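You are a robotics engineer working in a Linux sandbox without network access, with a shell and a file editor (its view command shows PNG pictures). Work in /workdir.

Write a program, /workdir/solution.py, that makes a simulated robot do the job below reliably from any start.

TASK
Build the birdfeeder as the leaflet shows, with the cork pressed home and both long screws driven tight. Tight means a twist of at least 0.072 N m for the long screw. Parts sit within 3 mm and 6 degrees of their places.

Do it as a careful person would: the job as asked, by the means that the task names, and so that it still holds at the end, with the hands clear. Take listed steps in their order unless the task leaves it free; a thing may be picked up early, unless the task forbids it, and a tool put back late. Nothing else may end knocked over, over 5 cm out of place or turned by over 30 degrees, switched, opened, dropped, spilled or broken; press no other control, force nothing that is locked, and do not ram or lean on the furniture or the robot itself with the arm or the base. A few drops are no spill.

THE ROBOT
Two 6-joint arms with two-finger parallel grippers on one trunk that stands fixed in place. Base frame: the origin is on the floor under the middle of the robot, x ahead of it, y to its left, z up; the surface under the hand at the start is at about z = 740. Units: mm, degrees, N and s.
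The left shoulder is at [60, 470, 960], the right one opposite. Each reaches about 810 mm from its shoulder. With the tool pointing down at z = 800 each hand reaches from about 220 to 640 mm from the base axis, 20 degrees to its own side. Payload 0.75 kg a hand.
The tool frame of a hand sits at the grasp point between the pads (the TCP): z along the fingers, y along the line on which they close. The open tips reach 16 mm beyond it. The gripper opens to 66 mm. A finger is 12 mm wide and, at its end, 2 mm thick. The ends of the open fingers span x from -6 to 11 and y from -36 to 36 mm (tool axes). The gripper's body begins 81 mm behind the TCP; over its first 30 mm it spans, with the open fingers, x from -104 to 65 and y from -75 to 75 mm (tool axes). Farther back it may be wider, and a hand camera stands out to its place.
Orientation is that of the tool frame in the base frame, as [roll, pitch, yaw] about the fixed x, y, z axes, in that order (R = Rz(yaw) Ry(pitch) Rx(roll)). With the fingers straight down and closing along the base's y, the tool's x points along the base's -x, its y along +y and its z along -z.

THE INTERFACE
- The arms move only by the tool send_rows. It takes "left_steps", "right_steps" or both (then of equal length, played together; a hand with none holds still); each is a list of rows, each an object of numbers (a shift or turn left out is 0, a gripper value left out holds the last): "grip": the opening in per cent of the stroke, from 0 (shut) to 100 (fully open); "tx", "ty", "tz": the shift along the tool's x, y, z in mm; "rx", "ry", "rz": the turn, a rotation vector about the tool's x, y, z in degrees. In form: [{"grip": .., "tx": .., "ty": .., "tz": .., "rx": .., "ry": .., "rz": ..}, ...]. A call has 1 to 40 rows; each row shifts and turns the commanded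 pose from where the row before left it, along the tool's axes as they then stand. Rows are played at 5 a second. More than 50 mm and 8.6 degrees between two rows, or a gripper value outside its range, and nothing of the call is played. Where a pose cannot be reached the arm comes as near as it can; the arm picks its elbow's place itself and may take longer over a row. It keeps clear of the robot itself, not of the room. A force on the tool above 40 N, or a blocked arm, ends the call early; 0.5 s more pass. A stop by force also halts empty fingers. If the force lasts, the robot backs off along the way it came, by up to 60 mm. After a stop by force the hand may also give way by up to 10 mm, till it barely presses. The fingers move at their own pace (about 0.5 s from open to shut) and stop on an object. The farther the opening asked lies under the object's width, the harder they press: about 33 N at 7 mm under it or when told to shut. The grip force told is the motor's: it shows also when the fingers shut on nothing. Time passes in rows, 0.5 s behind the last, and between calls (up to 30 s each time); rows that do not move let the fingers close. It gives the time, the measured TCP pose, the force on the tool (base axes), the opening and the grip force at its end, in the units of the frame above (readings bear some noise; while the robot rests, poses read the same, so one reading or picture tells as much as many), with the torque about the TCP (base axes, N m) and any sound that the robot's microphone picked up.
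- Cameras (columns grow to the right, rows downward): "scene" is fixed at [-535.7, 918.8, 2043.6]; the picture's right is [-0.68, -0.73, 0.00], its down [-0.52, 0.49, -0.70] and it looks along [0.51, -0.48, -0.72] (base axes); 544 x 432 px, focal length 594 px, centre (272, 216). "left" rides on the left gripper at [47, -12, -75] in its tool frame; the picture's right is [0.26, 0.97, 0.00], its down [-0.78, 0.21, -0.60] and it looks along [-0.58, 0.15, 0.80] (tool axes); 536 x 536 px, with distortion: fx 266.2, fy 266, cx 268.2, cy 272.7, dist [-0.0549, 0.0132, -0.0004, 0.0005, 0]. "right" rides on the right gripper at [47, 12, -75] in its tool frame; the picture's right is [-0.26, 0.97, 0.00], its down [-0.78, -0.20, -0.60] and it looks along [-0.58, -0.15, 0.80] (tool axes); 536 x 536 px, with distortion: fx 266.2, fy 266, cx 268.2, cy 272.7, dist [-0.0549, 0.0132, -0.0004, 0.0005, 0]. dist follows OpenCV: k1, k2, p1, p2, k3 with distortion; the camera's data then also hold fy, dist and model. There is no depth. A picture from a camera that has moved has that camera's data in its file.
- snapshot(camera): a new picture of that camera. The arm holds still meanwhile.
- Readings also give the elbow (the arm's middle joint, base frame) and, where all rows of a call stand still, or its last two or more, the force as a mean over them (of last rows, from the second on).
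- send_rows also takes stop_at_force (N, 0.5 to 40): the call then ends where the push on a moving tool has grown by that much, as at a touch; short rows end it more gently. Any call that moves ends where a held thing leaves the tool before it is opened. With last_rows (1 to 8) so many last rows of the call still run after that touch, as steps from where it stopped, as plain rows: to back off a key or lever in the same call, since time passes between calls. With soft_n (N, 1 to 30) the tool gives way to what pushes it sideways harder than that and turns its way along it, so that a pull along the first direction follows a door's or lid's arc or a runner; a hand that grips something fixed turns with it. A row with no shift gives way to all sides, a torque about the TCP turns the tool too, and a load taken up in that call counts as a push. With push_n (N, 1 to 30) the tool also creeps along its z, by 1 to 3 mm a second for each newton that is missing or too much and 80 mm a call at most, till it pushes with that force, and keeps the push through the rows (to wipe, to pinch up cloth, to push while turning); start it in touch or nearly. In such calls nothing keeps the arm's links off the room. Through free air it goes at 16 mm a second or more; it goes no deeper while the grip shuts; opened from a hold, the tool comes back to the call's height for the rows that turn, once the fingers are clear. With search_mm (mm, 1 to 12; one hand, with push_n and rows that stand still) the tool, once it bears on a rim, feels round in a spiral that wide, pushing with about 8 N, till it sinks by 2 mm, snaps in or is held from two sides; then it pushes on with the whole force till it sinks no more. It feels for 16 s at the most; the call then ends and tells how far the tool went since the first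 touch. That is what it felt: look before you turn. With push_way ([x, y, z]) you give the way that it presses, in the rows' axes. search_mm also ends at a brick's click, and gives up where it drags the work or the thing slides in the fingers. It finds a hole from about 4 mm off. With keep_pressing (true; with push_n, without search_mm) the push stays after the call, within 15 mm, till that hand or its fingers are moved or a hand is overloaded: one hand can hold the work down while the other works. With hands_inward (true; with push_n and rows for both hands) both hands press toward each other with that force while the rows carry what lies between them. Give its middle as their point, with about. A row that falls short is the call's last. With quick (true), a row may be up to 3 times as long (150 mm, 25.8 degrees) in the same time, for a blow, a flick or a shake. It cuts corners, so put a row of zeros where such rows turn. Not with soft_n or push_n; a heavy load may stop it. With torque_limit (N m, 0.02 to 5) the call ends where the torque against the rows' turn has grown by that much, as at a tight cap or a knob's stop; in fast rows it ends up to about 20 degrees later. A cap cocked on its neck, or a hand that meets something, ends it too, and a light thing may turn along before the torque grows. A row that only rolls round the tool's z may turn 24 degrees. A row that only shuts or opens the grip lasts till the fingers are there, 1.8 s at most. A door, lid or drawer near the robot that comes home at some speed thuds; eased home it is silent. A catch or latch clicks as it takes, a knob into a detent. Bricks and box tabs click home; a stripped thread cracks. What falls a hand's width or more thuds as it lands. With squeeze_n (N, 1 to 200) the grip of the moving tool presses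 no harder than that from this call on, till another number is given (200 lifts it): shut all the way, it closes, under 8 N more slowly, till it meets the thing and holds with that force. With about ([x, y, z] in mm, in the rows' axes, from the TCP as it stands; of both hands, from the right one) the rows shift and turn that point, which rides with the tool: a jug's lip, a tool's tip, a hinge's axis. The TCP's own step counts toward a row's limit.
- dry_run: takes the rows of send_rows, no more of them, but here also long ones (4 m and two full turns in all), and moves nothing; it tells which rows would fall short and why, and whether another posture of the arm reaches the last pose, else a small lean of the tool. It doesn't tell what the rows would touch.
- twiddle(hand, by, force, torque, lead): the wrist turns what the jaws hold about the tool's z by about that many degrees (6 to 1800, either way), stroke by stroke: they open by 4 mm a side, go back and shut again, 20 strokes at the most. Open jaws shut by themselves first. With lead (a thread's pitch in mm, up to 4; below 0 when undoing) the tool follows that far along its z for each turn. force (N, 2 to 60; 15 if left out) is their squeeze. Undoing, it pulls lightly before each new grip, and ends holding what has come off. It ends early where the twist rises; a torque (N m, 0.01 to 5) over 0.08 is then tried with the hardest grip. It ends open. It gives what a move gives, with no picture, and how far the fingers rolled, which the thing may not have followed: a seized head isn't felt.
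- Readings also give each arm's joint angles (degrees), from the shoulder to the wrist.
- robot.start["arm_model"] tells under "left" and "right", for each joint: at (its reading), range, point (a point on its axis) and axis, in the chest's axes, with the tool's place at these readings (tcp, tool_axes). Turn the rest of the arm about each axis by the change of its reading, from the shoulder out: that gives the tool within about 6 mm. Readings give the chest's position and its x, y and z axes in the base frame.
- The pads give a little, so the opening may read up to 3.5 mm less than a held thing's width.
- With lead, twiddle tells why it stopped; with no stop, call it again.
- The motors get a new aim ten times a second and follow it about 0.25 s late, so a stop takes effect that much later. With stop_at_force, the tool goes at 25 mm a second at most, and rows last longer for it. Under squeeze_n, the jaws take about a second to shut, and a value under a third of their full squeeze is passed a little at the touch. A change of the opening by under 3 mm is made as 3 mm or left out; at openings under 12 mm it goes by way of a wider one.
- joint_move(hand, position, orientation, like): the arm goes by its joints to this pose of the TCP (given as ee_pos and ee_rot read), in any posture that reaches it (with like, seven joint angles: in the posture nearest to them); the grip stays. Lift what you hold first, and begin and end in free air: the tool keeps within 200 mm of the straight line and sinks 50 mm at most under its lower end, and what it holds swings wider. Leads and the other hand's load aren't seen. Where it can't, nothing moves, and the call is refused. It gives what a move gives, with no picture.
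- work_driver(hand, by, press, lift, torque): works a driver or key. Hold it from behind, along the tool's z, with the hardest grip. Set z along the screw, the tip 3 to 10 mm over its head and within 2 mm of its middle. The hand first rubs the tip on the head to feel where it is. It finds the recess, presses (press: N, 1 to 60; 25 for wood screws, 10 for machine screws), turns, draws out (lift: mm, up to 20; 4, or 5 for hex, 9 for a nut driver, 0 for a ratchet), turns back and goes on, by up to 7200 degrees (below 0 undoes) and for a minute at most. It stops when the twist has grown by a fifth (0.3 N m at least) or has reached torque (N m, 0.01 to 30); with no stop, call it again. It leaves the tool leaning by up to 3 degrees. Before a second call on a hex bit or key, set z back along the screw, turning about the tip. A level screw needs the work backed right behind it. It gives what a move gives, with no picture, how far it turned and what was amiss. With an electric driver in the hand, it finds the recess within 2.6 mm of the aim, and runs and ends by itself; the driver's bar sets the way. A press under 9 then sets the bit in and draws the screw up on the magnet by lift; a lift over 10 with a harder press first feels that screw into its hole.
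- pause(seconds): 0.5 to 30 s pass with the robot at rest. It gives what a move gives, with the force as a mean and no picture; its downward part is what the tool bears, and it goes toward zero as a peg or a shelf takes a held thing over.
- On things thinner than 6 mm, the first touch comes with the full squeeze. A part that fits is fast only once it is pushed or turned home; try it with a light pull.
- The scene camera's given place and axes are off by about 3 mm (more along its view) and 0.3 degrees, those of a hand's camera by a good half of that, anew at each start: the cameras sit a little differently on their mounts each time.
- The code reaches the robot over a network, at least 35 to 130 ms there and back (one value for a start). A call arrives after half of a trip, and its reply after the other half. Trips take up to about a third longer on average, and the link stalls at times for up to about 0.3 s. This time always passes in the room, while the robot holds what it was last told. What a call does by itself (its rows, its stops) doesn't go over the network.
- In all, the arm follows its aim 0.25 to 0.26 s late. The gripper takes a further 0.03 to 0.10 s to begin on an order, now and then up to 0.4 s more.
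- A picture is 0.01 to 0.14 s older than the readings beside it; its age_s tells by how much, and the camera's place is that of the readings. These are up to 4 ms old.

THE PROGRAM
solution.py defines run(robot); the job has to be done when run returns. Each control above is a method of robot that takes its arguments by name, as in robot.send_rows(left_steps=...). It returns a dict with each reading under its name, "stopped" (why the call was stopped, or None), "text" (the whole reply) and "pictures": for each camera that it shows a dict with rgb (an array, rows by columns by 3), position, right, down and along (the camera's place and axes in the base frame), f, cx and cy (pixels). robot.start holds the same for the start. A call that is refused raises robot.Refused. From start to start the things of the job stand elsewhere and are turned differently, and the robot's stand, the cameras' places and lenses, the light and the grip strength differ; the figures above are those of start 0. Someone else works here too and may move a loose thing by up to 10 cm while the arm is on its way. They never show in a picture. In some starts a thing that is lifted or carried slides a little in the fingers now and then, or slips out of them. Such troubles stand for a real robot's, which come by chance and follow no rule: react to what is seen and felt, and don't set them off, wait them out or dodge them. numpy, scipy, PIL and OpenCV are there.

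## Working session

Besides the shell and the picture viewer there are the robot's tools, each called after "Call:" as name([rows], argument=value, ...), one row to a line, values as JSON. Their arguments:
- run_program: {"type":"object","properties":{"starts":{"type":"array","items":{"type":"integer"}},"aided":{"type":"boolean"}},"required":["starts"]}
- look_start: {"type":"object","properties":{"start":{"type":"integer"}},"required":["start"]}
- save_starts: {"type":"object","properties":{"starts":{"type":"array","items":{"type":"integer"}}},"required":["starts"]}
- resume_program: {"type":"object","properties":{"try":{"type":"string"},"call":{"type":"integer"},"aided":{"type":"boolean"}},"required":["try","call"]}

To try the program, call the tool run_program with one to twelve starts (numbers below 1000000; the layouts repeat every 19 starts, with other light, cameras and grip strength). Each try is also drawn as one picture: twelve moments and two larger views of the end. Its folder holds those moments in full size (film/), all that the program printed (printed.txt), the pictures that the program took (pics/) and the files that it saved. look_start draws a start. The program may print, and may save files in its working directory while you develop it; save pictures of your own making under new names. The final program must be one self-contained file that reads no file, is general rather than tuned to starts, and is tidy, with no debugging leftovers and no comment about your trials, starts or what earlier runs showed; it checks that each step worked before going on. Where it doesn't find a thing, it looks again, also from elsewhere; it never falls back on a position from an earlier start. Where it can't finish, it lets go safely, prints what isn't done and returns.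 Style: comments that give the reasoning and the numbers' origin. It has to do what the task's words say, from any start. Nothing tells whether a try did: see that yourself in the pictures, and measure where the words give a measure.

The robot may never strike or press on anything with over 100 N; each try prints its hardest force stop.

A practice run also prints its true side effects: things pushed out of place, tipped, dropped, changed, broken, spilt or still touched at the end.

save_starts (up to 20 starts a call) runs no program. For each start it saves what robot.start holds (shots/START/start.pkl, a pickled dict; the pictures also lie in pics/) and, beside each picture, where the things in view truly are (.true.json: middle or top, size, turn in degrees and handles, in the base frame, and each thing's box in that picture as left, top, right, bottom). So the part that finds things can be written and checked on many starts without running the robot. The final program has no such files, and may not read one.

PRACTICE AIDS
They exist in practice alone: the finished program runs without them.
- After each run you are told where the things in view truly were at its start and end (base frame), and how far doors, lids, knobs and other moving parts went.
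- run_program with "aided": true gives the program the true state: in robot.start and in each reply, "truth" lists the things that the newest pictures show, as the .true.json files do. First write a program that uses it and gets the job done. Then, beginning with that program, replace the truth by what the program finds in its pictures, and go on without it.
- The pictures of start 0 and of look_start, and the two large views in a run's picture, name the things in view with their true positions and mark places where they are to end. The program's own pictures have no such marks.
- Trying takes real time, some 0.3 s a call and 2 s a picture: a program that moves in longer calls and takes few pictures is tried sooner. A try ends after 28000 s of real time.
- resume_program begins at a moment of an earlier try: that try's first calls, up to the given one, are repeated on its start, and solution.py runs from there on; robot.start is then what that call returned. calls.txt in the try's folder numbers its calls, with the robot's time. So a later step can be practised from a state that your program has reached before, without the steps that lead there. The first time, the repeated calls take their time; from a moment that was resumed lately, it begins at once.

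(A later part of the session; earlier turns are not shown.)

```bash
cd /workdir && cat src/f_hand.py src/g_space.py src/h_bench.py
```

```text
# ----------------------------------------------------------------------------
# Driving an arm.
# ----------------------------------------------------------------------------
class Trouble(Exception):
    """A step did not work out; it may be tried again."""


DOWN = np.diag([-1.0, 1, -1])
FAST, STEADY, SLOW = 34.0, 12.0, 3.0  # mm a row


def facing(yaw, pitch=0.0, roll=0.0):
    """Tool axes: fingers down, camera looking along the yaw; the pitch swings the fingers that way."""
    return turn(EZ, yaw) @ turn(EY, -pitch) @ turn(EX, roll) @ DOWN


def size_of(step):
    """A step's length in mm, where the 8.6 degrees allowed to a row count as its 50 mm."""
    twist = to_twist(step)
    return max(np.linalg.norm(twist[:3]), np.linalg.norm(twist[3:]) / DEG * 50 / 8.6)


def shifts(steps):
    """Rows that shift the tool along its own axes."""
    return [dict(zip(('tx', 'ty', 'tz'), step.tolist())) for step in steps]


class Hand(Arm):
    """Each joint is a spring with friction. It trails its aim by a sag, in proportion to gravity's
    torque, and by a band in the direction of travel. Both are added to the aims beforehand; the
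    figures are from slow moves to and fro. A millimetre of scatter on each axis remains. A third of it
    belongs to the posture: that share of each free move's error goes into the trim."""
    SAG = np.array([0, 0.16, 0.17, 0.8, 0.31, 0])           # degrees per N m
    BAND = np.array([0.28, 0.12, 0.43, 0.12, 0.11, 0.32])   # degrees; the shoulder's grows with its load

    def __init__(self, bench, name):
        super().__init__(bench.belief, name, bench.robot.start)
        self.bench, self.grasp = bench, None
        self.aim, self.trim = None, np.zeros(3)              # the commanded pose, while it is known
        self.played = 0                                      # rows since it was last told outright
        self.shyness = 4.5                                   # mm; the robot keeps its aim at least so far off the stand

    def lag(self, q, way):
        T, points, axes = self.links(q)
        weights = [((points[1] + points[2]) / 2, 0.8, 2), ((points[2] + points[3]) / 2, 0.6, 3), (apply(T, (0, 0, -120)), 0.9, 6)]
        if self.held:
            weights.append((apply(T @ self.held.T, self.held.shape.middle), self.held.kind.mass, 6))
        torque = np.zeros(6)
        for at, mass, joints in weights:
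            arm = at - points[:joints]
            torque[:joints] += 9.81e-3 * mass * (axes[:joints, 1] * arm[:, 0] - axes[:joints, 0] * arm[:, 1])
        return (self.BAND + np.r_[0, 0.09 * abs(torque[1]), np.zeros(4)]) * way - self.SAG * torque

    def aim_for(self, q, way=0):
        return shifted(self.links(q + self.lag(q, way))[0], self.trim)

    def play_of(self, deviations):
        """The covariance of the held thing's pose, if it shifts and turns between the pads by these deviations."""
        return scatter_about(inv(self.held.T) @ pose(self.grasp.contact), deviations)

    def grip_of(self, width):
        return float(np.clip(width / OPENING * 100, 0, 100))

    def send(self, rows, **options):
        """Where the robot stops, cuts a row short or presses by itself, its commanded pose is no longer known."""
        aim, self.aim, self.played = self.aim, None, self.played + len(rows)
        reply = self.bench.call('send_rows', **{self.name + '_steps': rows}, **options)
        if not (options or reply['stopped'] or 'out of reach' in reply['text']):
            self.aim = aim
        return reply

    def resume(self):
        """Makes the commanded pose known: rows only tell changes, a joint move tells the pose itself."""
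        aim = self.aim_for(self.q)
        try:
            self.bench.call('joint_move', hand=self.name, position=aim[:3, 3].tolist(), like=np.insert(self.q, 2, 0).tolist(),
                            orientation=Rotation.from_matrix(aim[:3, :3]).as_euler('xyz', degrees=True).tolist())
            self.aim, self.played = aim, 0
        except Trouble:
            note('resume refused')  # DEV
            self.aim, self.played = aim if self.aim is None else self.aim, math.inf

    def play(self, aims, width=None):
        """Sends the commanded poses as rows. A stop, by force or because a held thing is lost, is trouble."""
        if self.aim is None:
            self.resume()
        rows = []
        for aim in aims:
            for left in range(math.ceil(size_of(inv(self.aim) @ aim) / 48 + 1e-9), 0, -1):
                twist = to_twist(inv(self.aim) @ aim) / left
                rows.append(dict(zip(('tx', 'ty', 'tz', 'rx', 'ry', 'rz'), np.r_[twist[:3], twist[3:] / DEG].tolist())))
                self.aim = self.aim @ from_twist(twist)
        if width is not None:
            rows[0]['grip'] = self.grip_of(width)
        for first in range(0, len(rows), 40):
            reply = self.send(rows[first:first + 40])
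            if reply['stopped']:
                raise Trouble(f"the {self.name} arm was stopped: {reply['stopped']}")

    def run(self, rows, width=None, touch=False):
        """Plays joint angles, a row each. The last row takes the band away again, or the joints would creep on.
        Over hundreds of rows the robot's sum of them drifts from ours, so in free air it is set right now and then."""
        if self.played > 150 and not touch:
            self.resume()
        self.trim = self.trim * math.exp(-np.linalg.norm(rows[-1] - self.q) / 30)
        way, aims = np.zeros(6), []
        for before, q in zip([self.q, *rows], rows):
            way = np.clip(way + (q - before) / 0.08, -1, 1)
            aims.append(self.aim_for(q, way))
        self.play(aims + [aims[-1]] * 2 + [self.aim_for(rows[-1])], width)
        if not touch:
            self.trim = self.trim + np.clip((self.links(rows[-1])[0] - self.links(self.q)[0])[:3, 3], -3, 3) / 3

    def follow(self, path, speed, width=None, touch=False):
        """Runs along joint waypoints, easing in and out."""
        path = np.vstack([self.q, path])
        poses = [self.links(q)[0] for q in path]
        steps = [max(size_of(inv(a) @ b), 5 * np.abs(dq).max()) for a, b, dq in zip(poses, poses[1:], np.diff(path, axis=0))]
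        length = np.r_[0, np.cumsum(steps)]
        t = np.linspace(0, 1, 3 + math.ceil(1.5 * length[-1] / speed))[1:]
        self.run(np.stack([np.interp(length[-1] * t * t * (3 - 2 * t), length, joint) for joint in path.T], 1), width, touch)

    def trace(self, poses):
        """Goes slowly from pose to pose, with a row's rest at each so that no corner is cut."""
        rows = [self.q]
        for start, goal in zip([self.pose(), *poses], poses):
            count = 2 if np.linalg.norm((goal - start)[:2, 3]) < 3 else 3
            twist = to_twist(inv(start) @ goal)
            rows += [self.joints_for(start @ from_twist(twist * min(k / count, 1)), 1.0) for k in range(1, count + 2)]
        if any(q is None for q in rows):
            raise Trouble(f'the {self.name} arm cannot reach')
        self.run(rows[1:], touch=True)

    def straight(self, start, goal, margin=1.0):
        """Joint waypoints along a straight line of the true tool, or None."""
        twist = to_twist(inv(start) @ goal)
        count = 1 + int(size_of(from_twist(twist)) / 12)
        path = [self.joints_for(start @ from_twist(twist * (k + 1) / count), margin) for k in range(count)]
        return None if any(q is None for q in path) else path

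    def standoff(self, T, by):
        """The pose drawn back along the fingers and, where that is out of reach, toward the camera's side."""
        poses = (T @ pose((aside, 0, -by)) for aside in (0, 10, 20, 40, 70) if aside < by)
        return next((back for back in poses if self.joints_for(back) is not None), None)

    def go(self, goal, speed=STEADY, width=None, touch=False):
        path = None if goal is None else self.straight(self.pose(), goal)
        if path is None:
            raise Trouble(f'the {self.name} arm cannot reach')
        self.follow(path, speed, width, touch)

    def firm_way(self, point=TIP):
        """The way to aim so that the springy joints press the point straight down; both in the tool's axes."""
        T, points, axes = self.links(self.q)
        moves = np.cross(axes, apply(T, point) - points)
        return T[:3, :3].T @ unit(-(self.SAG * moves[:, 2]) @ moves)

    def withdraw(self, by):
        """A shift in the tool's axes, after a call that has moved the commanded pose by itself."""
        self.aim = None
        self.send(shifts([by / 3] * 3))

    def open_to(self, width):
        reply = self.send([{'grip': self.grip_of(width)}])
        return reply[self.name + '_grip_width']


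# ----------------------------------------------------------------------------
# Room to move.
# ----------------------------------------------------------------------------
LINK = 42.0      # an arm's half thickness
BERTH = 22.0     # kept on journeys: the tool trails its aim and cuts corners by some 10 mm


class Space:
    """What one hand has to keep clear of: the table, the stand, solids as (shape, pose), and the other
    arm in some postures. A load is a (shape, pose in the hand)."""

    def __init__(self, hand, solids, other=None, postures=(), furniture=True):
        self.hand, self.solids, self.furniture = hand, list(solids), furniture
        self.bones = np.vstack([other.bones(q) for q in postures]) if postures else np.zeros((0, 3))
        for q in postures:
            self.solids += [(shape, other.pose(q) @ T) for shape, T in [(other.gripper(OPENING), np.eye(4))] + other.load()]
        self.middles = np.array([apply(T, shape.middle) for shape, T in self.solids]).reshape(-1, 3)
        self.radii = np.array([shape.radius for shape, _ in self.solids])

    def gaps(self, q, width, load=(), enough=BERTH):
        """The room to each obstacle, up to enough."""
        hand = self.hand
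        T, gripper, bones = hand.pose(q), hand.gripper(width), hand.bones(q)
        if self.furniture:
            yield gap(STAND, np.eye(4), gripper, hand.aim_for(q), enough + hand.shyness) - hand.shyness
        for shape, at in [(gripper, T)] + [(shape, T @ held) for shape, held in load]:
            if self.furniture:
                yield apply(at, shape.corners)[:, 2].min() - TABLE
                yield gap(STAND, np.eye(4), shape, at, enough) + 4
            for k in np.flatnonzero(np.linalg.norm(self.middles - apply(at, shape.middle), axis=1)
                                    < self.radii + shape.radius + enough):
                yield gap(shape, at, *self.solids[k], enough)
            if len(self.bones):
                yield shape.distance(apply(inv(at), self.bones)).min() - LINK
        apart = np.linalg.norm(self.middles[:, None] - bones, axis=2).min(1, initial=np.inf)
        for k in np.flatnonzero(apart < self.radii + LINK + enough):
            shape, at = self.solids[k]
            yield shape.distance(apply(inv(at), bones)).min() - LINK
        yield np.linalg.norm(self.bones[:, None] - bones, axis=2).min(initial=np.inf) - 2 * LINK

    def room(self, q, width, load=(), enough=BERTH):
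        return min(enough, *self.gaps(q, width, load, enough))

    def crowding(self, q, width, load=(), least=0.5):
        """A cost for every obstacle within 12 mm; infinite where one is closer than `least`."""
        cost = 0.0
        for room in self.gaps(q, width, load, 12.0):
            if room < least:
                return math.inf
            cost += (max(12 - room, 0) / 8) ** 3
        return cost

    def raised(self, q, by):
        """The joints with the tool shifted, and drawn toward the shoulder where it is then out of reach."""
        T = shifted(self.hand.links(q)[0], by)
        wrist = T[:3, 3] - WRIST * T[:3, 2] - self.hand.shoulder
        beyond = np.linalg.norm(wrist[:2]) - math.sqrt(max((REACH - 20) ** 2 - wrist[2] ** 2, 0))
        q_up = self.hand.solve(shifted(T, -max(beyond, 0) * unit(wrist * (1, 1, 0))))
        return np.clip(q + wrap(q_up - q), LOWEST + 5, HIGHEST - 5)

    def route(self, start, goal, width, load=(), tries=60, berth=BERTH):
        """Joint waypoints by way of a point over either end, with the corners cut: as low as gives the full
        berth, which grows from what there is at the ends. Then by points drawn at random; None if all fail."""
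        ends = [self.room(q, width, load) - 1.5 for q in (start, goal)]
        random = np.random.default_rng(0)
        rises = [(a * EZ, b * EZ) for a, b in ((0, 0), (40, 40), (90, 40), (40, 90), (100, 100), (170, 40), (40, 170),
                                               (170, 170), (250, 100), (100, 250), (260, 260))]
        rises += [random.uniform((-1, -1, 0.3), (1, 1, 1.6), (2, 3)) * random.uniform(30, 200, (2, 1)) for _ in range(tries)]
        for first, second in rises:
            corners = np.array([start, self.raised(start, first), self.raised(goal, second), goal])
            path = np.vstack([np.linspace(a, b, 1 + int(np.abs(b - a).max() / 2), endpoint=False)
                              for a, b in zip(corners, corners[1:])] + [goal])
            for _ in range(8):
                path[1:-1] = (path[:-2] + path[1:-1] + path[2:]) / 3
            poses = [self.hand.links(q)[0] for q in path]
            length = np.r_[0, np.cumsum([size_of(inv(a) @ b) for a, b in zip(poses, poses[1:])])]
            need = np.minimum(berth - 0.1, np.minimum(ends[0] + np.maximum(length - 20, 0) / 6,
                                                      ends[1] + np.maximum(length[-1] - length - 20, 0) / 6))
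            if all(room >= need[k] for k in random.permutation(len(path)) for room in self.gaps(path[k], width, load)):
                return path[1:]
        return None


# ----------------------------------------------------------------------------
# The bench: both hands and all things found so far.
# ----------------------------------------------------------------------------
# Till the table has been searched, everything up to the height of a standing driver counts as taken,
# and so does the far side, where the leaflet leans.
UNSEEN = [(Shape([box(150, 900, -700, 700, TABLE, TABLE + 230, False)], step=50), np.eye(4)),
          (Shape([box(650, 900, -700, 700, TABLE, TABLE + 270, False)], step=50), np.eye(4))]
FEWEST = 20.0   # pixels of edge; fewer tell nothing


class Bench:
    def __init__(self, robot):
        self.robot, self.belief, self.things, self.unseen = robot, Belief(), [], UNSEEN
        self.left, self.right = self.hands = Hand(self, 'left'), Hand(self, 'right')

    def call(self, control, **arguments):
        try:
            reply = getattr(self.robot, control)(**arguments)
        except self.robot.Refused as refusal:
            raise Trouble(f'{control} was refused: {refusal}') from None
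        if reply.get('heard'): note('heard', reply['heard'])  # DEV
        for hand in self.hands:
            if hand.name + '_ee_pos' in reply:
                hand.moved_to(hand.solve(hand.reading(reply)))
                hand.width = reply[hand.name + '_grip_width']
        return reply

    def other(self, hand):
        return self.right if hand is self.left else self.left

    def of(self, kind):
        return [thing for thing in self.things if thing.kind is kind]

    def solids(self, without=()):
        """The things that are in no hand, but for those named and what rests in them."""
        return self.unseen + [(thing.shape, thing.pose()) for thing in self.things
                              if not thing.missing() and not {*thing.carriers()} & {*without, *self.hands}]

    def space(self, hand, without=(), postures=None):
        """The other arm counts where it stands, unless other postures, or none, are given."""
        other = self.other(hand)
        return Space(hand, self.solids(without), other, [other.q] if postures is None else postures)

    def make_way(self, hand, postures):
        """Parks the other arm if it is near any of the postures."""
        other = self.other(hand)
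        space = Space(hand, [], other, [other.q], furniture=False)
        if any(space.room(q, OPENING, hand.load(), 30) < 30 for q in postures if q is not None):
            self.park(other)

    def travel(self, hand, goal, width=None, may_park=True):
        """Takes the hand to the joint angles; the other arm makes way if it has to. Out of a narrow place
        it goes slowly, and then needs less of a berth."""
        if goal is None:
            raise Trouble(f'the {hand.name} arm cannot reach')
        widest, speed = max(hand.width, width or 0), FAST if hand.held is None else 0.75 * FAST
        for berth in (BERTH, BERTH, 12, 7, 3):
            path = self.space(hand).route(hand.q, goal, widest, hand.load(), berth=berth)
            if path is not None:
                note('berth', berth) if berth < BERTH else 0  # DEV
                return hand.follow(path, speed * (berth / BERTH) ** 0.7, width)
            if may_park:
                self.park(self.other(hand))
        raise Trouble(f'no free way for the {hand.name} arm')

    def visit(self, hand, postures):
        """Takes the empty hand to the first of the postures that has a free way; tells whether one had."""
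        for q in postures:
            if q is hand.q:
                return True
            path = self.space(hand).route(hand.q, q, OPENING, tries=10)
            if path is not None:
                hand.follow(path, FAST, OPENING)
                return True
        return False

    def park(self, hand):
        """Takes the hand to its own side, high up."""
        goal = hand.joints_for(pose((290, 470 * hand.side, 1070), facing(0)))
        if np.abs(goal - hand.q).max() > 5:
            self.travel(hand, goal, may_park=False)

    def snap(self, hand):
        picture = self.call('snapshot', camera=hand.name)['pictures'][hand.name]
        hand.moved_to(hand.solve(given_pose(picture) @ inv(hand.mount)))
        return View(hand, picture, hand.q, hand.width)

    def add(self, kind, T, deviations, parent=None):
        self.things.append(Thing(self.belief, kind, T, deviations, parent))
        return self.things[-1]

    def screens(self, point, thing=None):
        """What may hide the thing from a viewpoint: the other things and the other gripper, in the camera's frame."""
        other, back = self.other(point.arm), inv(point.pose())
        solids = [(t.shape, t.pose()) for t in self.things if t is not thing and not t.missing()] + [(other.gripper(), other.pose())]
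        return [(shape, back @ T) for shape, T in solids]

    def match(self, view, thing, guess=None):
        """The thing's fit in the view; None if it does not show there. Low views show fewer of its edges
        than those from above, by which it was found."""
        expected, doubt = self.belief.relative(view, thing)[0], self.belief.doubt(view, thing)
        match = view.match(thing.shape, expected, doubt, self.screens(view, thing), guess, 8 if guess is None else 12)
        return match if match and match.support >= min(thing.kind.least, 0.32) and match.length >= FEWEST else None

    def absorb(self, views, thing, guess=None):
        """Learns from each view in turn; tells how many pixels of edge then fit in all."""
        matches = []
        for view in views:
            matches.append(self.match(view, thing, guess))
            if matches[-1]:
                self.belief.learn(view, thing, matches[-1].T, matches[-1].weight, matches[-1].pull)
        matches[:-1] = [match and self.match(view, thing) for view, match in zip(views, matches[:-1])]
        return sum(match.length for match in matches if match)

    def slide(self, views, thing):
        """Long edges go on fitting where a thing has been slid along them. So shifts along its axes are tried, up
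        to the 10 cm that someone may move it: edges that show count for a shift, those that are due against it.
        Tells whether one was clearly better, and then has the thing there."""
        sights = [(view, self.belief.relative(view, thing)[0], self.screens(view, thing)) for view in views]

        def merit(shift):
            total = 0.0
            for view, T, screens in sights:
                rows = view.visible(thing.shape, T @ pose(shift), screens, stride=2)
                if len(rows):
                    edges = Edges(view.lens, rows, T @ pose(shift), 2 * thing.shape.step)
                    total += 4 * (view.nearest(edges, 1.5)[1] - 0.7 * thing.kind.least * view.arm.clarity) @ edges.share
            return total

        slides = [by * axis for axis in (EX, EY)[:1 if thing.kind is PERCH else 2] for by in range(-102, 103, 4) if abs(by) > 4]
        here, (best, k) = merit(np.zeros(3)), max((merit(shift), k) for k, shift in enumerate(slides))
        note('  slide', thing.kind.name, int(here), int(best), slides[k][:2])  # DEV
        if best < here + 0.05 * abs(here) + 5:
            return False
        thing.T = thing.T @ pose(slides[k])
        self.belief.loosen(thing.block, np.r_[3 * np.abs(unit(slides[k])), 0, 0, 0])
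        return True

    def measure(self, views, thing, upset=None):
        """Learns from the views; tells whether they show the thing. upset: the covariance of a disturbance
        that it may have had, which is believed only if it brings clearly more edges to fit."""
        before = self.belief.state()
        was = [self.belief.relative(view, thing)[0] for view in views]  # DEV
        length = self.absorb(views, thing)
        # The larger a thing, the more of its edges may fit somewhere by chance.
        chance = 2 * math.sqrt(thing.shape.half[:2].prod()) / 3
        needed = max(1.12 * length + 15 if thing.seat is None else 1.2 * length + 15 + chance, FEWEST + chance)
        best = self.belief.state()
        steady = length  # DEV
        for first in range(0 if upset is None else len(views)):
            self.belief.restore(before)
            self.belief.loosen(thing.block, upset)
            moved = self.absorb(views[first:] + views[:first], thing)
            if moved > needed:
                length, needed, best = moved, moved, self.belief.state()
        self.belief.restore(best)
        note('  see', ''.join(view.arm.name[0] for view in views), thing.kind.name, 'MOVED %d >' % steady if steady != length else '', int(length), tw(inv(was[0]) @ self.belief.relative(views[0], thing)[0]))  # DEV
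        for k, view in enumerate(views): record(len(views) - 1 - k, thing.kind.name, was[k], self.belief.relative(view, thing)[0])  # DEV
        return length > 0
```

```bash
cd /workdir && cat src/k_plan.py
```

```text
# ----------------------------------------------------------------------------
# Plans: which hand takes a thing by which grasp, so that it can also put it in its place.
# ----------------------------------------------------------------------------
HOVER = 22.0   # mm over the entry at which a carried part is first measured
LOOK = 55.0    # mm farther back than just clear, from where a thing is first looked at


class Grasp:
    """T: the tool in the thing's frame; the fingers meet it at the point, `beyond` mm behind their ends.
    size: its width there. depth: how far the fingers must draw back to be clear of it. A flat thing
    that is taken askew is held by two edges only: that does for setting it aside, not for seating it."""

    def __init__(self, point, yaw, pitch, roll, size, opening, depth, cost=0.0, beyond=0.0, round_=False):
        self.contact = TIP - beyond * EZ
        self.T = pose(point, facing(yaw, pitch, roll)) @ pose(-self.contact)
        self.size, self.opening, self.depth = size, opening, depth / math.cos(pitch * DEG)
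        self.cost = cost + (pitch / 28) ** 2 + (roll / (16 if round_ else 6)) ** 2
        self.rough = abs(roll) > 6 and not round_

    def holds(self, width):
        """The opening reads up to 3.5 mm less than a held thing's width."""
        return max(self.size - (12 if self.rough else 4.5), 0.6) < width < self.size + 3


@functools.lru_cache(None)
def grasps(kind, odd=0):
    """The usual grasps lie on a grid of hand angles. For tight places there are as many odd ones as asked for,
    drawn from between its lines, with the fingers less wide open. The fingers' ends are 10 mm wide, so a
    pitched hand is raised by 5 mm times the pitch's sine."""
    random = np.random.default_rng(odd)

    def both(*values):
        return sorted({s * value for value in values for s in SIGNS})

    def each(*choices):
        """Lists stand for ranges, tuples for alternatives."""
        if not odd:
            return itertools.product(*choices)
        return zip(*(random.uniform(c[0], c[-1], odd) if isinstance(c, list) else random.choice(c, odd) for c in choices))

    def sin(degrees):
        return abs(math.sin(degrees * DEG))

    around, spare = both(*range(0, 181, 30)), [0, 6] if odd else [0]
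    if kind is BASE:
        return ([Grasp((x, s * 71, 18.5 + 5 * sin(pitch)), yaw, pitch, 0, 8, 22, 18)
                 for x, s, yaw, pitch in each(both(0, 45), SIGNS, (0, 180), both(0, 15, 30))]
                + [Grasp((s * 106, y, 18.5 + 5 * sin(pitch)), yaw, pitch, 0, 8, 22, 18)
                   for y, s, yaw, pitch in each(both(30), SIGNS, (90, 270), both(0, 15, 30))])
    if kind is WEDGE:
        # Rolled by over 12 degrees, the upper finger would meet the slope and ride up on it.
        return [Grasp((x, 0, max(7.3, 2 + (27.5 - less / 2) * sin(roll)) + 5 * sin(pitch)), yaw, pitch, roll, 40, 52 - less, 34,
                      cost=abs(x) / 10)
                for x, yaw, pitch, roll, less in each(both(0, 32), (0, 180), both(0, 10, 20, 30, 40), both(0, 4, 8, 12), spare)]
    if kind is PERCH:
        # The lower finger must stay off the table, which leaves less of it beyond the perch's axis.
        return [Grasp((x, 0, 0), yaw, pitch, roll, 12, opening, 18, cost=max(2 - beyond, 0) ** 2 + abs(x) / 30,
                      beyond=beyond, round_=True)
                for x, yaw, pitch, roll in each(both(75 if odd else 0), (0, 180), both(0, 12, 24), both(0, 8, 16, 24, 32))
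                for opening in [max(24 - abs(roll) / 3.5, 17)]
                for beyond in [min(3.5, 5.3 - (opening / 2 + 1.5) * sin(roll) - 5 * sin(pitch))]]
    if kind is GABLE:
        return [Grasp((0, 0, 76), yaw, pitch, roll, 18, 36 - less, 33)
                for yaw, pitch, roll, less in each((90, 270), both(0, 10, 20, 30), both(0, 5), spare)]
    if kind is PANE:
        return [Grasp((0, 0, 50), yaw, pitch, 0, 3, 20, 27) for yaw, pitch in each((0, 180), both(0, 15, 30))]
    if kind is ROOF:
        return [Grasp((0, 0, 32 + 5 * sin(pitch)), yaw, pitch, roll, 44, 58 - less, 19)
                for yaw, pitch, roll, less in each((0, 180), both(0, 12, 24, 34), both(0, 4), spare)]
    if kind is CORK:
        return [Grasp((0, 0, 13.5 + 5 * sin(pitch)), yaw, pitch, roll, 34, 49 - less, 19)
                for yaw, pitch, roll, less in each(around, both(0, 12, 24, 36), both(10 if odd else 0), spare)]
    if kind is HANGER:
        # By the ring's faces; or by its rim, which lets the hand lean across the hanger as well.
        return ([Grasp((0, 0, 39.5 + 5 * sin(pitch)), yaw, pitch, 0, 4.8, 22, 31)
                 for yaw, pitch in each((0, 180), both(0, 12, 24, 36, 45))]
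                + [Grasp((0, 0, 49.7), yaw, pitch, roll, 25, 40 - less, 28, cost=3, round_=True,
                         beyond=min(7, 9.5 - (21.5 - less / 2) * sin(roll)))
                   for yaw, pitch, roll, less in each((90, 270), both(12, 24, 36, 45), both(20 if odd else 0), spare)])
    if kind is SCREW:
        # From the side, under the head, so that the pads hold the shaft itself; and with the camera on the
        # lower side, since from above a finger hides the shaft.
        return [Grasp((0, 0, 108), yaw, pitch * s, 0, 4, 24, 22, cost=8 * (s < 0) - 2, beyond=7)
                for yaw, pitch, s in each(around, [40, 55], SIGNS)]
    # The driver, by its pads; from right behind, unless only a leaning hand can draw it out.
    return [Grasp((0, 0, 138 + abs(pitch) / 3), yaw, pitch, 0, 42, 64, 90, cost=abs(pitch) / 4)
            for pitch, yaw in each([0] if not odd else both(16), (-90, 90))]


def likenesses(kind):
    """The turns of a thing that make no difference to it."""
    if kind is PERCH:
        return [pose(axes=turn(EZ, yaw) @ turn(EX, roll)) for yaw in (0, 180) for roll in range(-32, 33, 8)]
    return [flat(0, 0, 0, yaw) for yaw in range(0, 360, max(kind.symmetry, 30))]


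# Seats leave half a millimetre of play and the arms scatter by more, so a part goes in as by hand: tilted
# and off to one side, one corner first, which then slides to the seat's wall and leads the rest. The
# arm's springiness keeps the forces at a few newtons.
# For each kind: its long axis, the height below which it is safely in, and its poses over the seat as
# (shift along, shift across at the low end and at the high end, height of each end, roll in degrees).
STROKES = {
    WEDGE: (EX, 3.8, ((3, 2.5, 2.5, 12, 19, 3), (3, 2.5, 2.5, 5.5, 12.5, 3), (-3, 2.5, 2.5, 5.5, 12.5, 3),
                      (-2, 2.5, 2.5, 2, 2, 3), (-1, -3, -3, 2, 2, 3), (0, 0, 0, 0, 0, 0))),
    PERCH: (EX, 5.0, ((3.5, 0, 0, 13, 22, 0), (3.5, 0, 0, 4, 13, 0), (-3.5, 0, 0, 4, 13, 0), (-2, 0, 0, 1, 2, 0),
                      (0, 0, 0, 0, 0, 0))),
    GABLE: (EY, 3.0, ((3, 2.5, 2.5, 12, 19.5, 3), (3, 2.5, 2.5, 6, 13.5, 3), (3, -3, -3, 5.5, 13, 3),
                      (-3, -1, -1, 5, 12.5, 1.5), (-2, 0, 0, 2, 4, 0), (0, 0, 0, -2, -2, 0))),
    # A gable leans outward under a tenth of a newton and falls back by itself. So each end of a pane is
    # lowered clear of its gable, pushed against the face beside the groove, and swept sideways till the
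    # groove falls onto it. The first end pushes its gable 7 mm out of the way to let the second down.
    PANE: (EX, 63.0, ((9, 3.5, 3.5, 78, 92, 0), (9, 3.5, 3.5, 63, 80, 0), (2, 3.5, 3.5, 63, 80, 0), (2, -3.5, 0, 63, 80, 0),
                      (-8, 0, 4, 62, 79, 0), (-8, 0, 4, 60, 62, 0), (-1, 0, 4, 60, 61, 0), (-1, 0, -4, 60, 60, 0),
                      (0, 0, 0, 57, 57, 0))),
}


@functools.lru_cache(None)
def stroke(kind, sign):
    """The part's poses in its seat's frame; the sign tells which end goes first."""
    axis, _, rows = STROKES[kind]
    along, across, length = sign * axis, np.cross(EZ, axis), 2 * kind.shape.half @ axis
    poses = []
    for shift, low_y, high_y, low_z, high_z, roll in rows:
        low, high = across * low_y + EZ * low_z, across * high_y + EZ * high_z
        axes = turn(np.cross(along, high - low), 1 / DEG / length) @ turn(np.cross(across, EZ), roll)
        poses.append(pose(shift * along + (low + high) / 2, axes))
    return poses


class Goal:
    """Where a thing is let go: `short` mm over the pose T, after it has come down by `entry`.
    seat: that place in the base's frame, if it is one of the feeder's. kept: a tool is not let go there."""

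    def __init__(self, T, entry, seat=None, likeness=np.eye(4), short=0.0, cost=0.0, kept=False):
        self.T, self.entry, self.seat, self.likeness, self.short = T, entry, seat, likeness, short
        self.cost, self.kept = cost, kept


def strain(hand, T):
    """A cost for a stretched arm, which sags, and for a wrist near straight or far rolled, which swings."""
    span = np.linalg.norm(T[:3, 3] - WRIST * T[:3, 2] - hand.shoulder)
    q = hand.joints_for(T) if span < REACH + 5 else None
    if q is None:
        return math.inf
    return (max(span - 550, 0) / 30) ** 2 + (max(30 - q[4], 0) / 12) ** 2 + (max(abs(q[3]) - 60, 0) / 30) ** 2


def lift_of(thing):
    """The first move with a thing: up, and outward too if it lies at the stand's edge."""
    return thing.kind.lift * EZ + max(195 - thing.pose()[0, 3], 0) * EX


class Planner:
    """For one hand, in the room as it is; the other arm will make way."""

    def __init__(self, bench, hand, thing):
        self.hand, self.thing, self.memory = hand, thing, {}
        self.before, self.after = bench.space(hand, postures=[]), bench.space(hand, [thing], postures=[])

    def crowding(self, space, legs):
        """legs: (tool pose or None, opening, load)."""
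        cost = 0.0
        for T, width, load in legs:
            q = None if T is None else self.hand.joints_for(T)
            cost += math.inf if q is None else space.crowding(q, width, load)
            if cost == math.inf:
                break
        return cost

    def taking(self, grasp):
        if grasp not in self.memory:
            hand, T = self.hand, self.thing.pose() @ grasp.T
            cost = self.crowding(self.before, [(T, grasp.opening, ())] + [
                (hand.standoff(T, grasp.depth + more), width, ())
                for more, width in ((0, grasp.opening), (LOOK / 2, (grasp.opening + OPENING) / 2), (LOOK, OPENING))])
            if cost < math.inf:
                lifted = shifted(T, lift_of(self.thing))
                cost += self.crowding(self.after, [(lifted, grasp.size, ())]) + max(strain(hand, lifted) - strain(hand, T), 0)
            self.memory[grasp] = cost
        return self.memory[grasp]

    def candidates(self, odd, limit):
        """(Cost, grasp) for the grasps within reach; of the odd ones only the 25 that take the thing best."""
        costs = [(grasp.cost + strain(self.hand, self.thing.pose() @ grasp.T), grasp) for grasp in grasps(self.thing.kind, odd)]
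        costs = sorted((option for option in costs if option[0] < limit), key=lambda option: option[0])
        if not odd:
            return costs
        kept = []
        for cost, grasp in costs:
            if cost < limit and cost + self.taking(grasp) < limit:
                kept = sorted(kept + [(cost, grasp)], key=lambda option: option[0] + self.taking(option[1]))[:25]
                limit = kept[-1][0] + self.taking(kept[-1][1]) if len(kept) == 25 else limit
        return kept

    def placing(self, grasp, held, goal):
        T = shifted(goal.T @ held, goal.short * EZ)
        key = (np.rint(T[:3] * (20, 20, 20, 1)) + 0.0).tobytes()
        if key not in self.memory:
            opening, load = min(grasp.opening, grasp.size + 10), [(self.thing.shape, inv(held))]
            legs = [(T, opening, ()), (shifted(goal.T @ held, (goal.entry + HOVER) * EZ), grasp.size, load)]
            if not goal.kept:
                legs.append((self.hand.standoff(T, grasp.depth + 10), opening, ()))
            self.memory[key] = self.crowding(self.after, legs)
            if goal.seat is not None and self.thing.kind in STROKES:
                start, tool = goal.T @ inv(goal.likeness), goal.likeness @ held
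                self.memory[key] += min(max(strain(self.hand, start @ move @ tool) for move in stroke(self.thing.kind, sign))
                                        for sign in SIGNS) / 2
        return self.memory[key]


def plan(bench, thing, goals, limit):
    """The hand, grasp and goal of least cost, or None. A thing that is held already keeps its grasp. The
    odd grasps come in where the usual ones cost over 10, and ten times as many where none takes the thing."""
    holder = thing.parent if thing.parent in bench.hands else None
    planners, best = [Planner(bench, hand, thing) for hand in ([holder] if holder else bench.hands)], None
    for odd in (0, 2000, 20000):
        options = []
        for planner in planners:
            hand = planner.hand
            for cost, grasp in [(0, hand.grasp)] if holder else planner.candidates(odd, limit):
                held = inv(thing.T) if holder else grasp.T
                for goal in goals:
                    if goal.seat is None or not grasp.rough:
                        hover = shifted(goal.T @ held, (goal.entry + HOVER) * EZ)
                        swing = angle_between(hover[:3, 0], (thing.pose() @ held)[:3, 0]) / 400
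                        options.append((cost + goal.cost + strain(hand, hover) + swing, planner, grasp, held, goal))
        for cost, planner, grasp, held, goal in sorted(options, key=lambda option: option[0]):
            if cost >= limit:
                break
            cost += 0 if holder else planner.taking(grasp)
            if cost < limit:
                cost += planner.placing(grasp, held, goal)
            if cost < limit:
                best, limit = (planner.hand, grasp, goal), cost
        if holder or limit <= 10 or odd and options:
            break
    if best: note('plan', thing.kind.name, best[0].name, 'cost', float(limit), 'grasp', tw(inv(DOWN_T) @ best[1].T)[3:], 'odd' * (best[1] not in grasps(thing.kind, 0)), 'goal', best[2].T[:3, 3], yaw_of(best[2].T), best[2].short)  # DEV
    return best


def watch_points(bench, watcher, thing, T, anchor, postures=None):
    """(The doubt in mm that it leaves, joint angles), best first, for each place from which a hand's camera
    shows a thing at the pose T against the anchor that it goes into. If the other hand holds the thing,
    that one will take up the postures, and its own picture counts too."""
    hand = bench.other(watcher)
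    space = bench.space(watcher, postures=postures)
    tool = T @ inv(thing.T) if postures else hand.pose()
    others = [(t.shape, t.pose()) for t in bench.things
              if t is not thing and t is not anchor and np.linalg.norm((t.pose() - T)[:2, 3]) < 280]
    subjects = [(thing.shape, T), (anchor.shape, anchor.pose())]
    # What counts is the end that goes in. But of a screw in its hole only the head shows, at a known height.
    sunk = thing.kind is SCREW and not postures
    corners = apply(T, thing.shape.corners)
    heights = corners[:, 2] * (-1 if sunk else 1)
    foot = corners[heights < heights.min() + 7]
    moves = np.vstack([np.c_[np.eye(3), -skew(point)] * [[1], [1], [0.5]] for point in foot]) / math.sqrt(len(foot))

    def information(point, gripper):
        back, doubt = inv(point.pose()), 0
        for (shape, at), other in zip(subjects, subjects[::-1]):
            rows = point.visible(shape, back @ at, [(s, back @ To) for s, To in others + gripper + [other]], stride=3)
            weight = np.diag((spread((5, 5, 0.1), 0.01) if sunk and shape is thing.shape else spread(5, 5)) ** -2.0)
            if len(rows) > 3:
                edges = Edges(point.lens, rows, back @ at, 3 * shape.step)
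                # Some 0.4 of the edges in sight are found, and too few make no match.
                weight = weight + edges.J.T @ (edges.weights(0.4)[:, None] * edges.J) * (4 * 0.4 * edges.share.sum() > FEWEST)
            doubt = doubt + adjoint(at) @ np.linalg.inv(weight) @ adjoint(at).T
        return np.linalg.inv(doubt)

    own = information(Viewpoint(hand, postures[0], hand.width), []) if postures else 0
    point, camera = Viewpoint(watcher, watcher.q, OPENING), watcher.camera_on_hand()
    # The picture is freest some 12 degrees above its middle.
    sight = camera[:3, :3] @ (0, -math.sin(12 * DEG), math.cos(12 * DEG))
    candidates = [watcher.q] + [
        watcher.joints_for(pose(foot.mean(0) + 10 * EZ, facing(yaw, pitch)) @ pose(-distance * sight - camera[:3, 3]), margin=8)
        for yaw, pitch, distance in itertools.product(range(0, 360, 30), (15, 33, 50), (145, 175) if sunk else (180, 250, 320))]
    rated = []
    for point.q in candidates:
        if point.q is not None and point.q[4] > 15 and space.room(point.q, OPENING, enough=30) >= (30 if postures else BERTH):
            doubt = moves @ np.linalg.inv(own + information(point, [(hand.gripper(), tool)])) @ moves.T
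            effort = 1 + np.abs(point.q - watcher.q).max() / 1000 + 0.15 * (point.q is not watcher.q)
            rated.append(((math.sqrt(np.trace(doubt)) + 0.15) * effort, point.q))
    note('watch', watcher.name, len(rated), np.sort([r[0] for r in rated])[:3])  # DEV
    return sorted(rated, key=lambda rating: rating[0])
```

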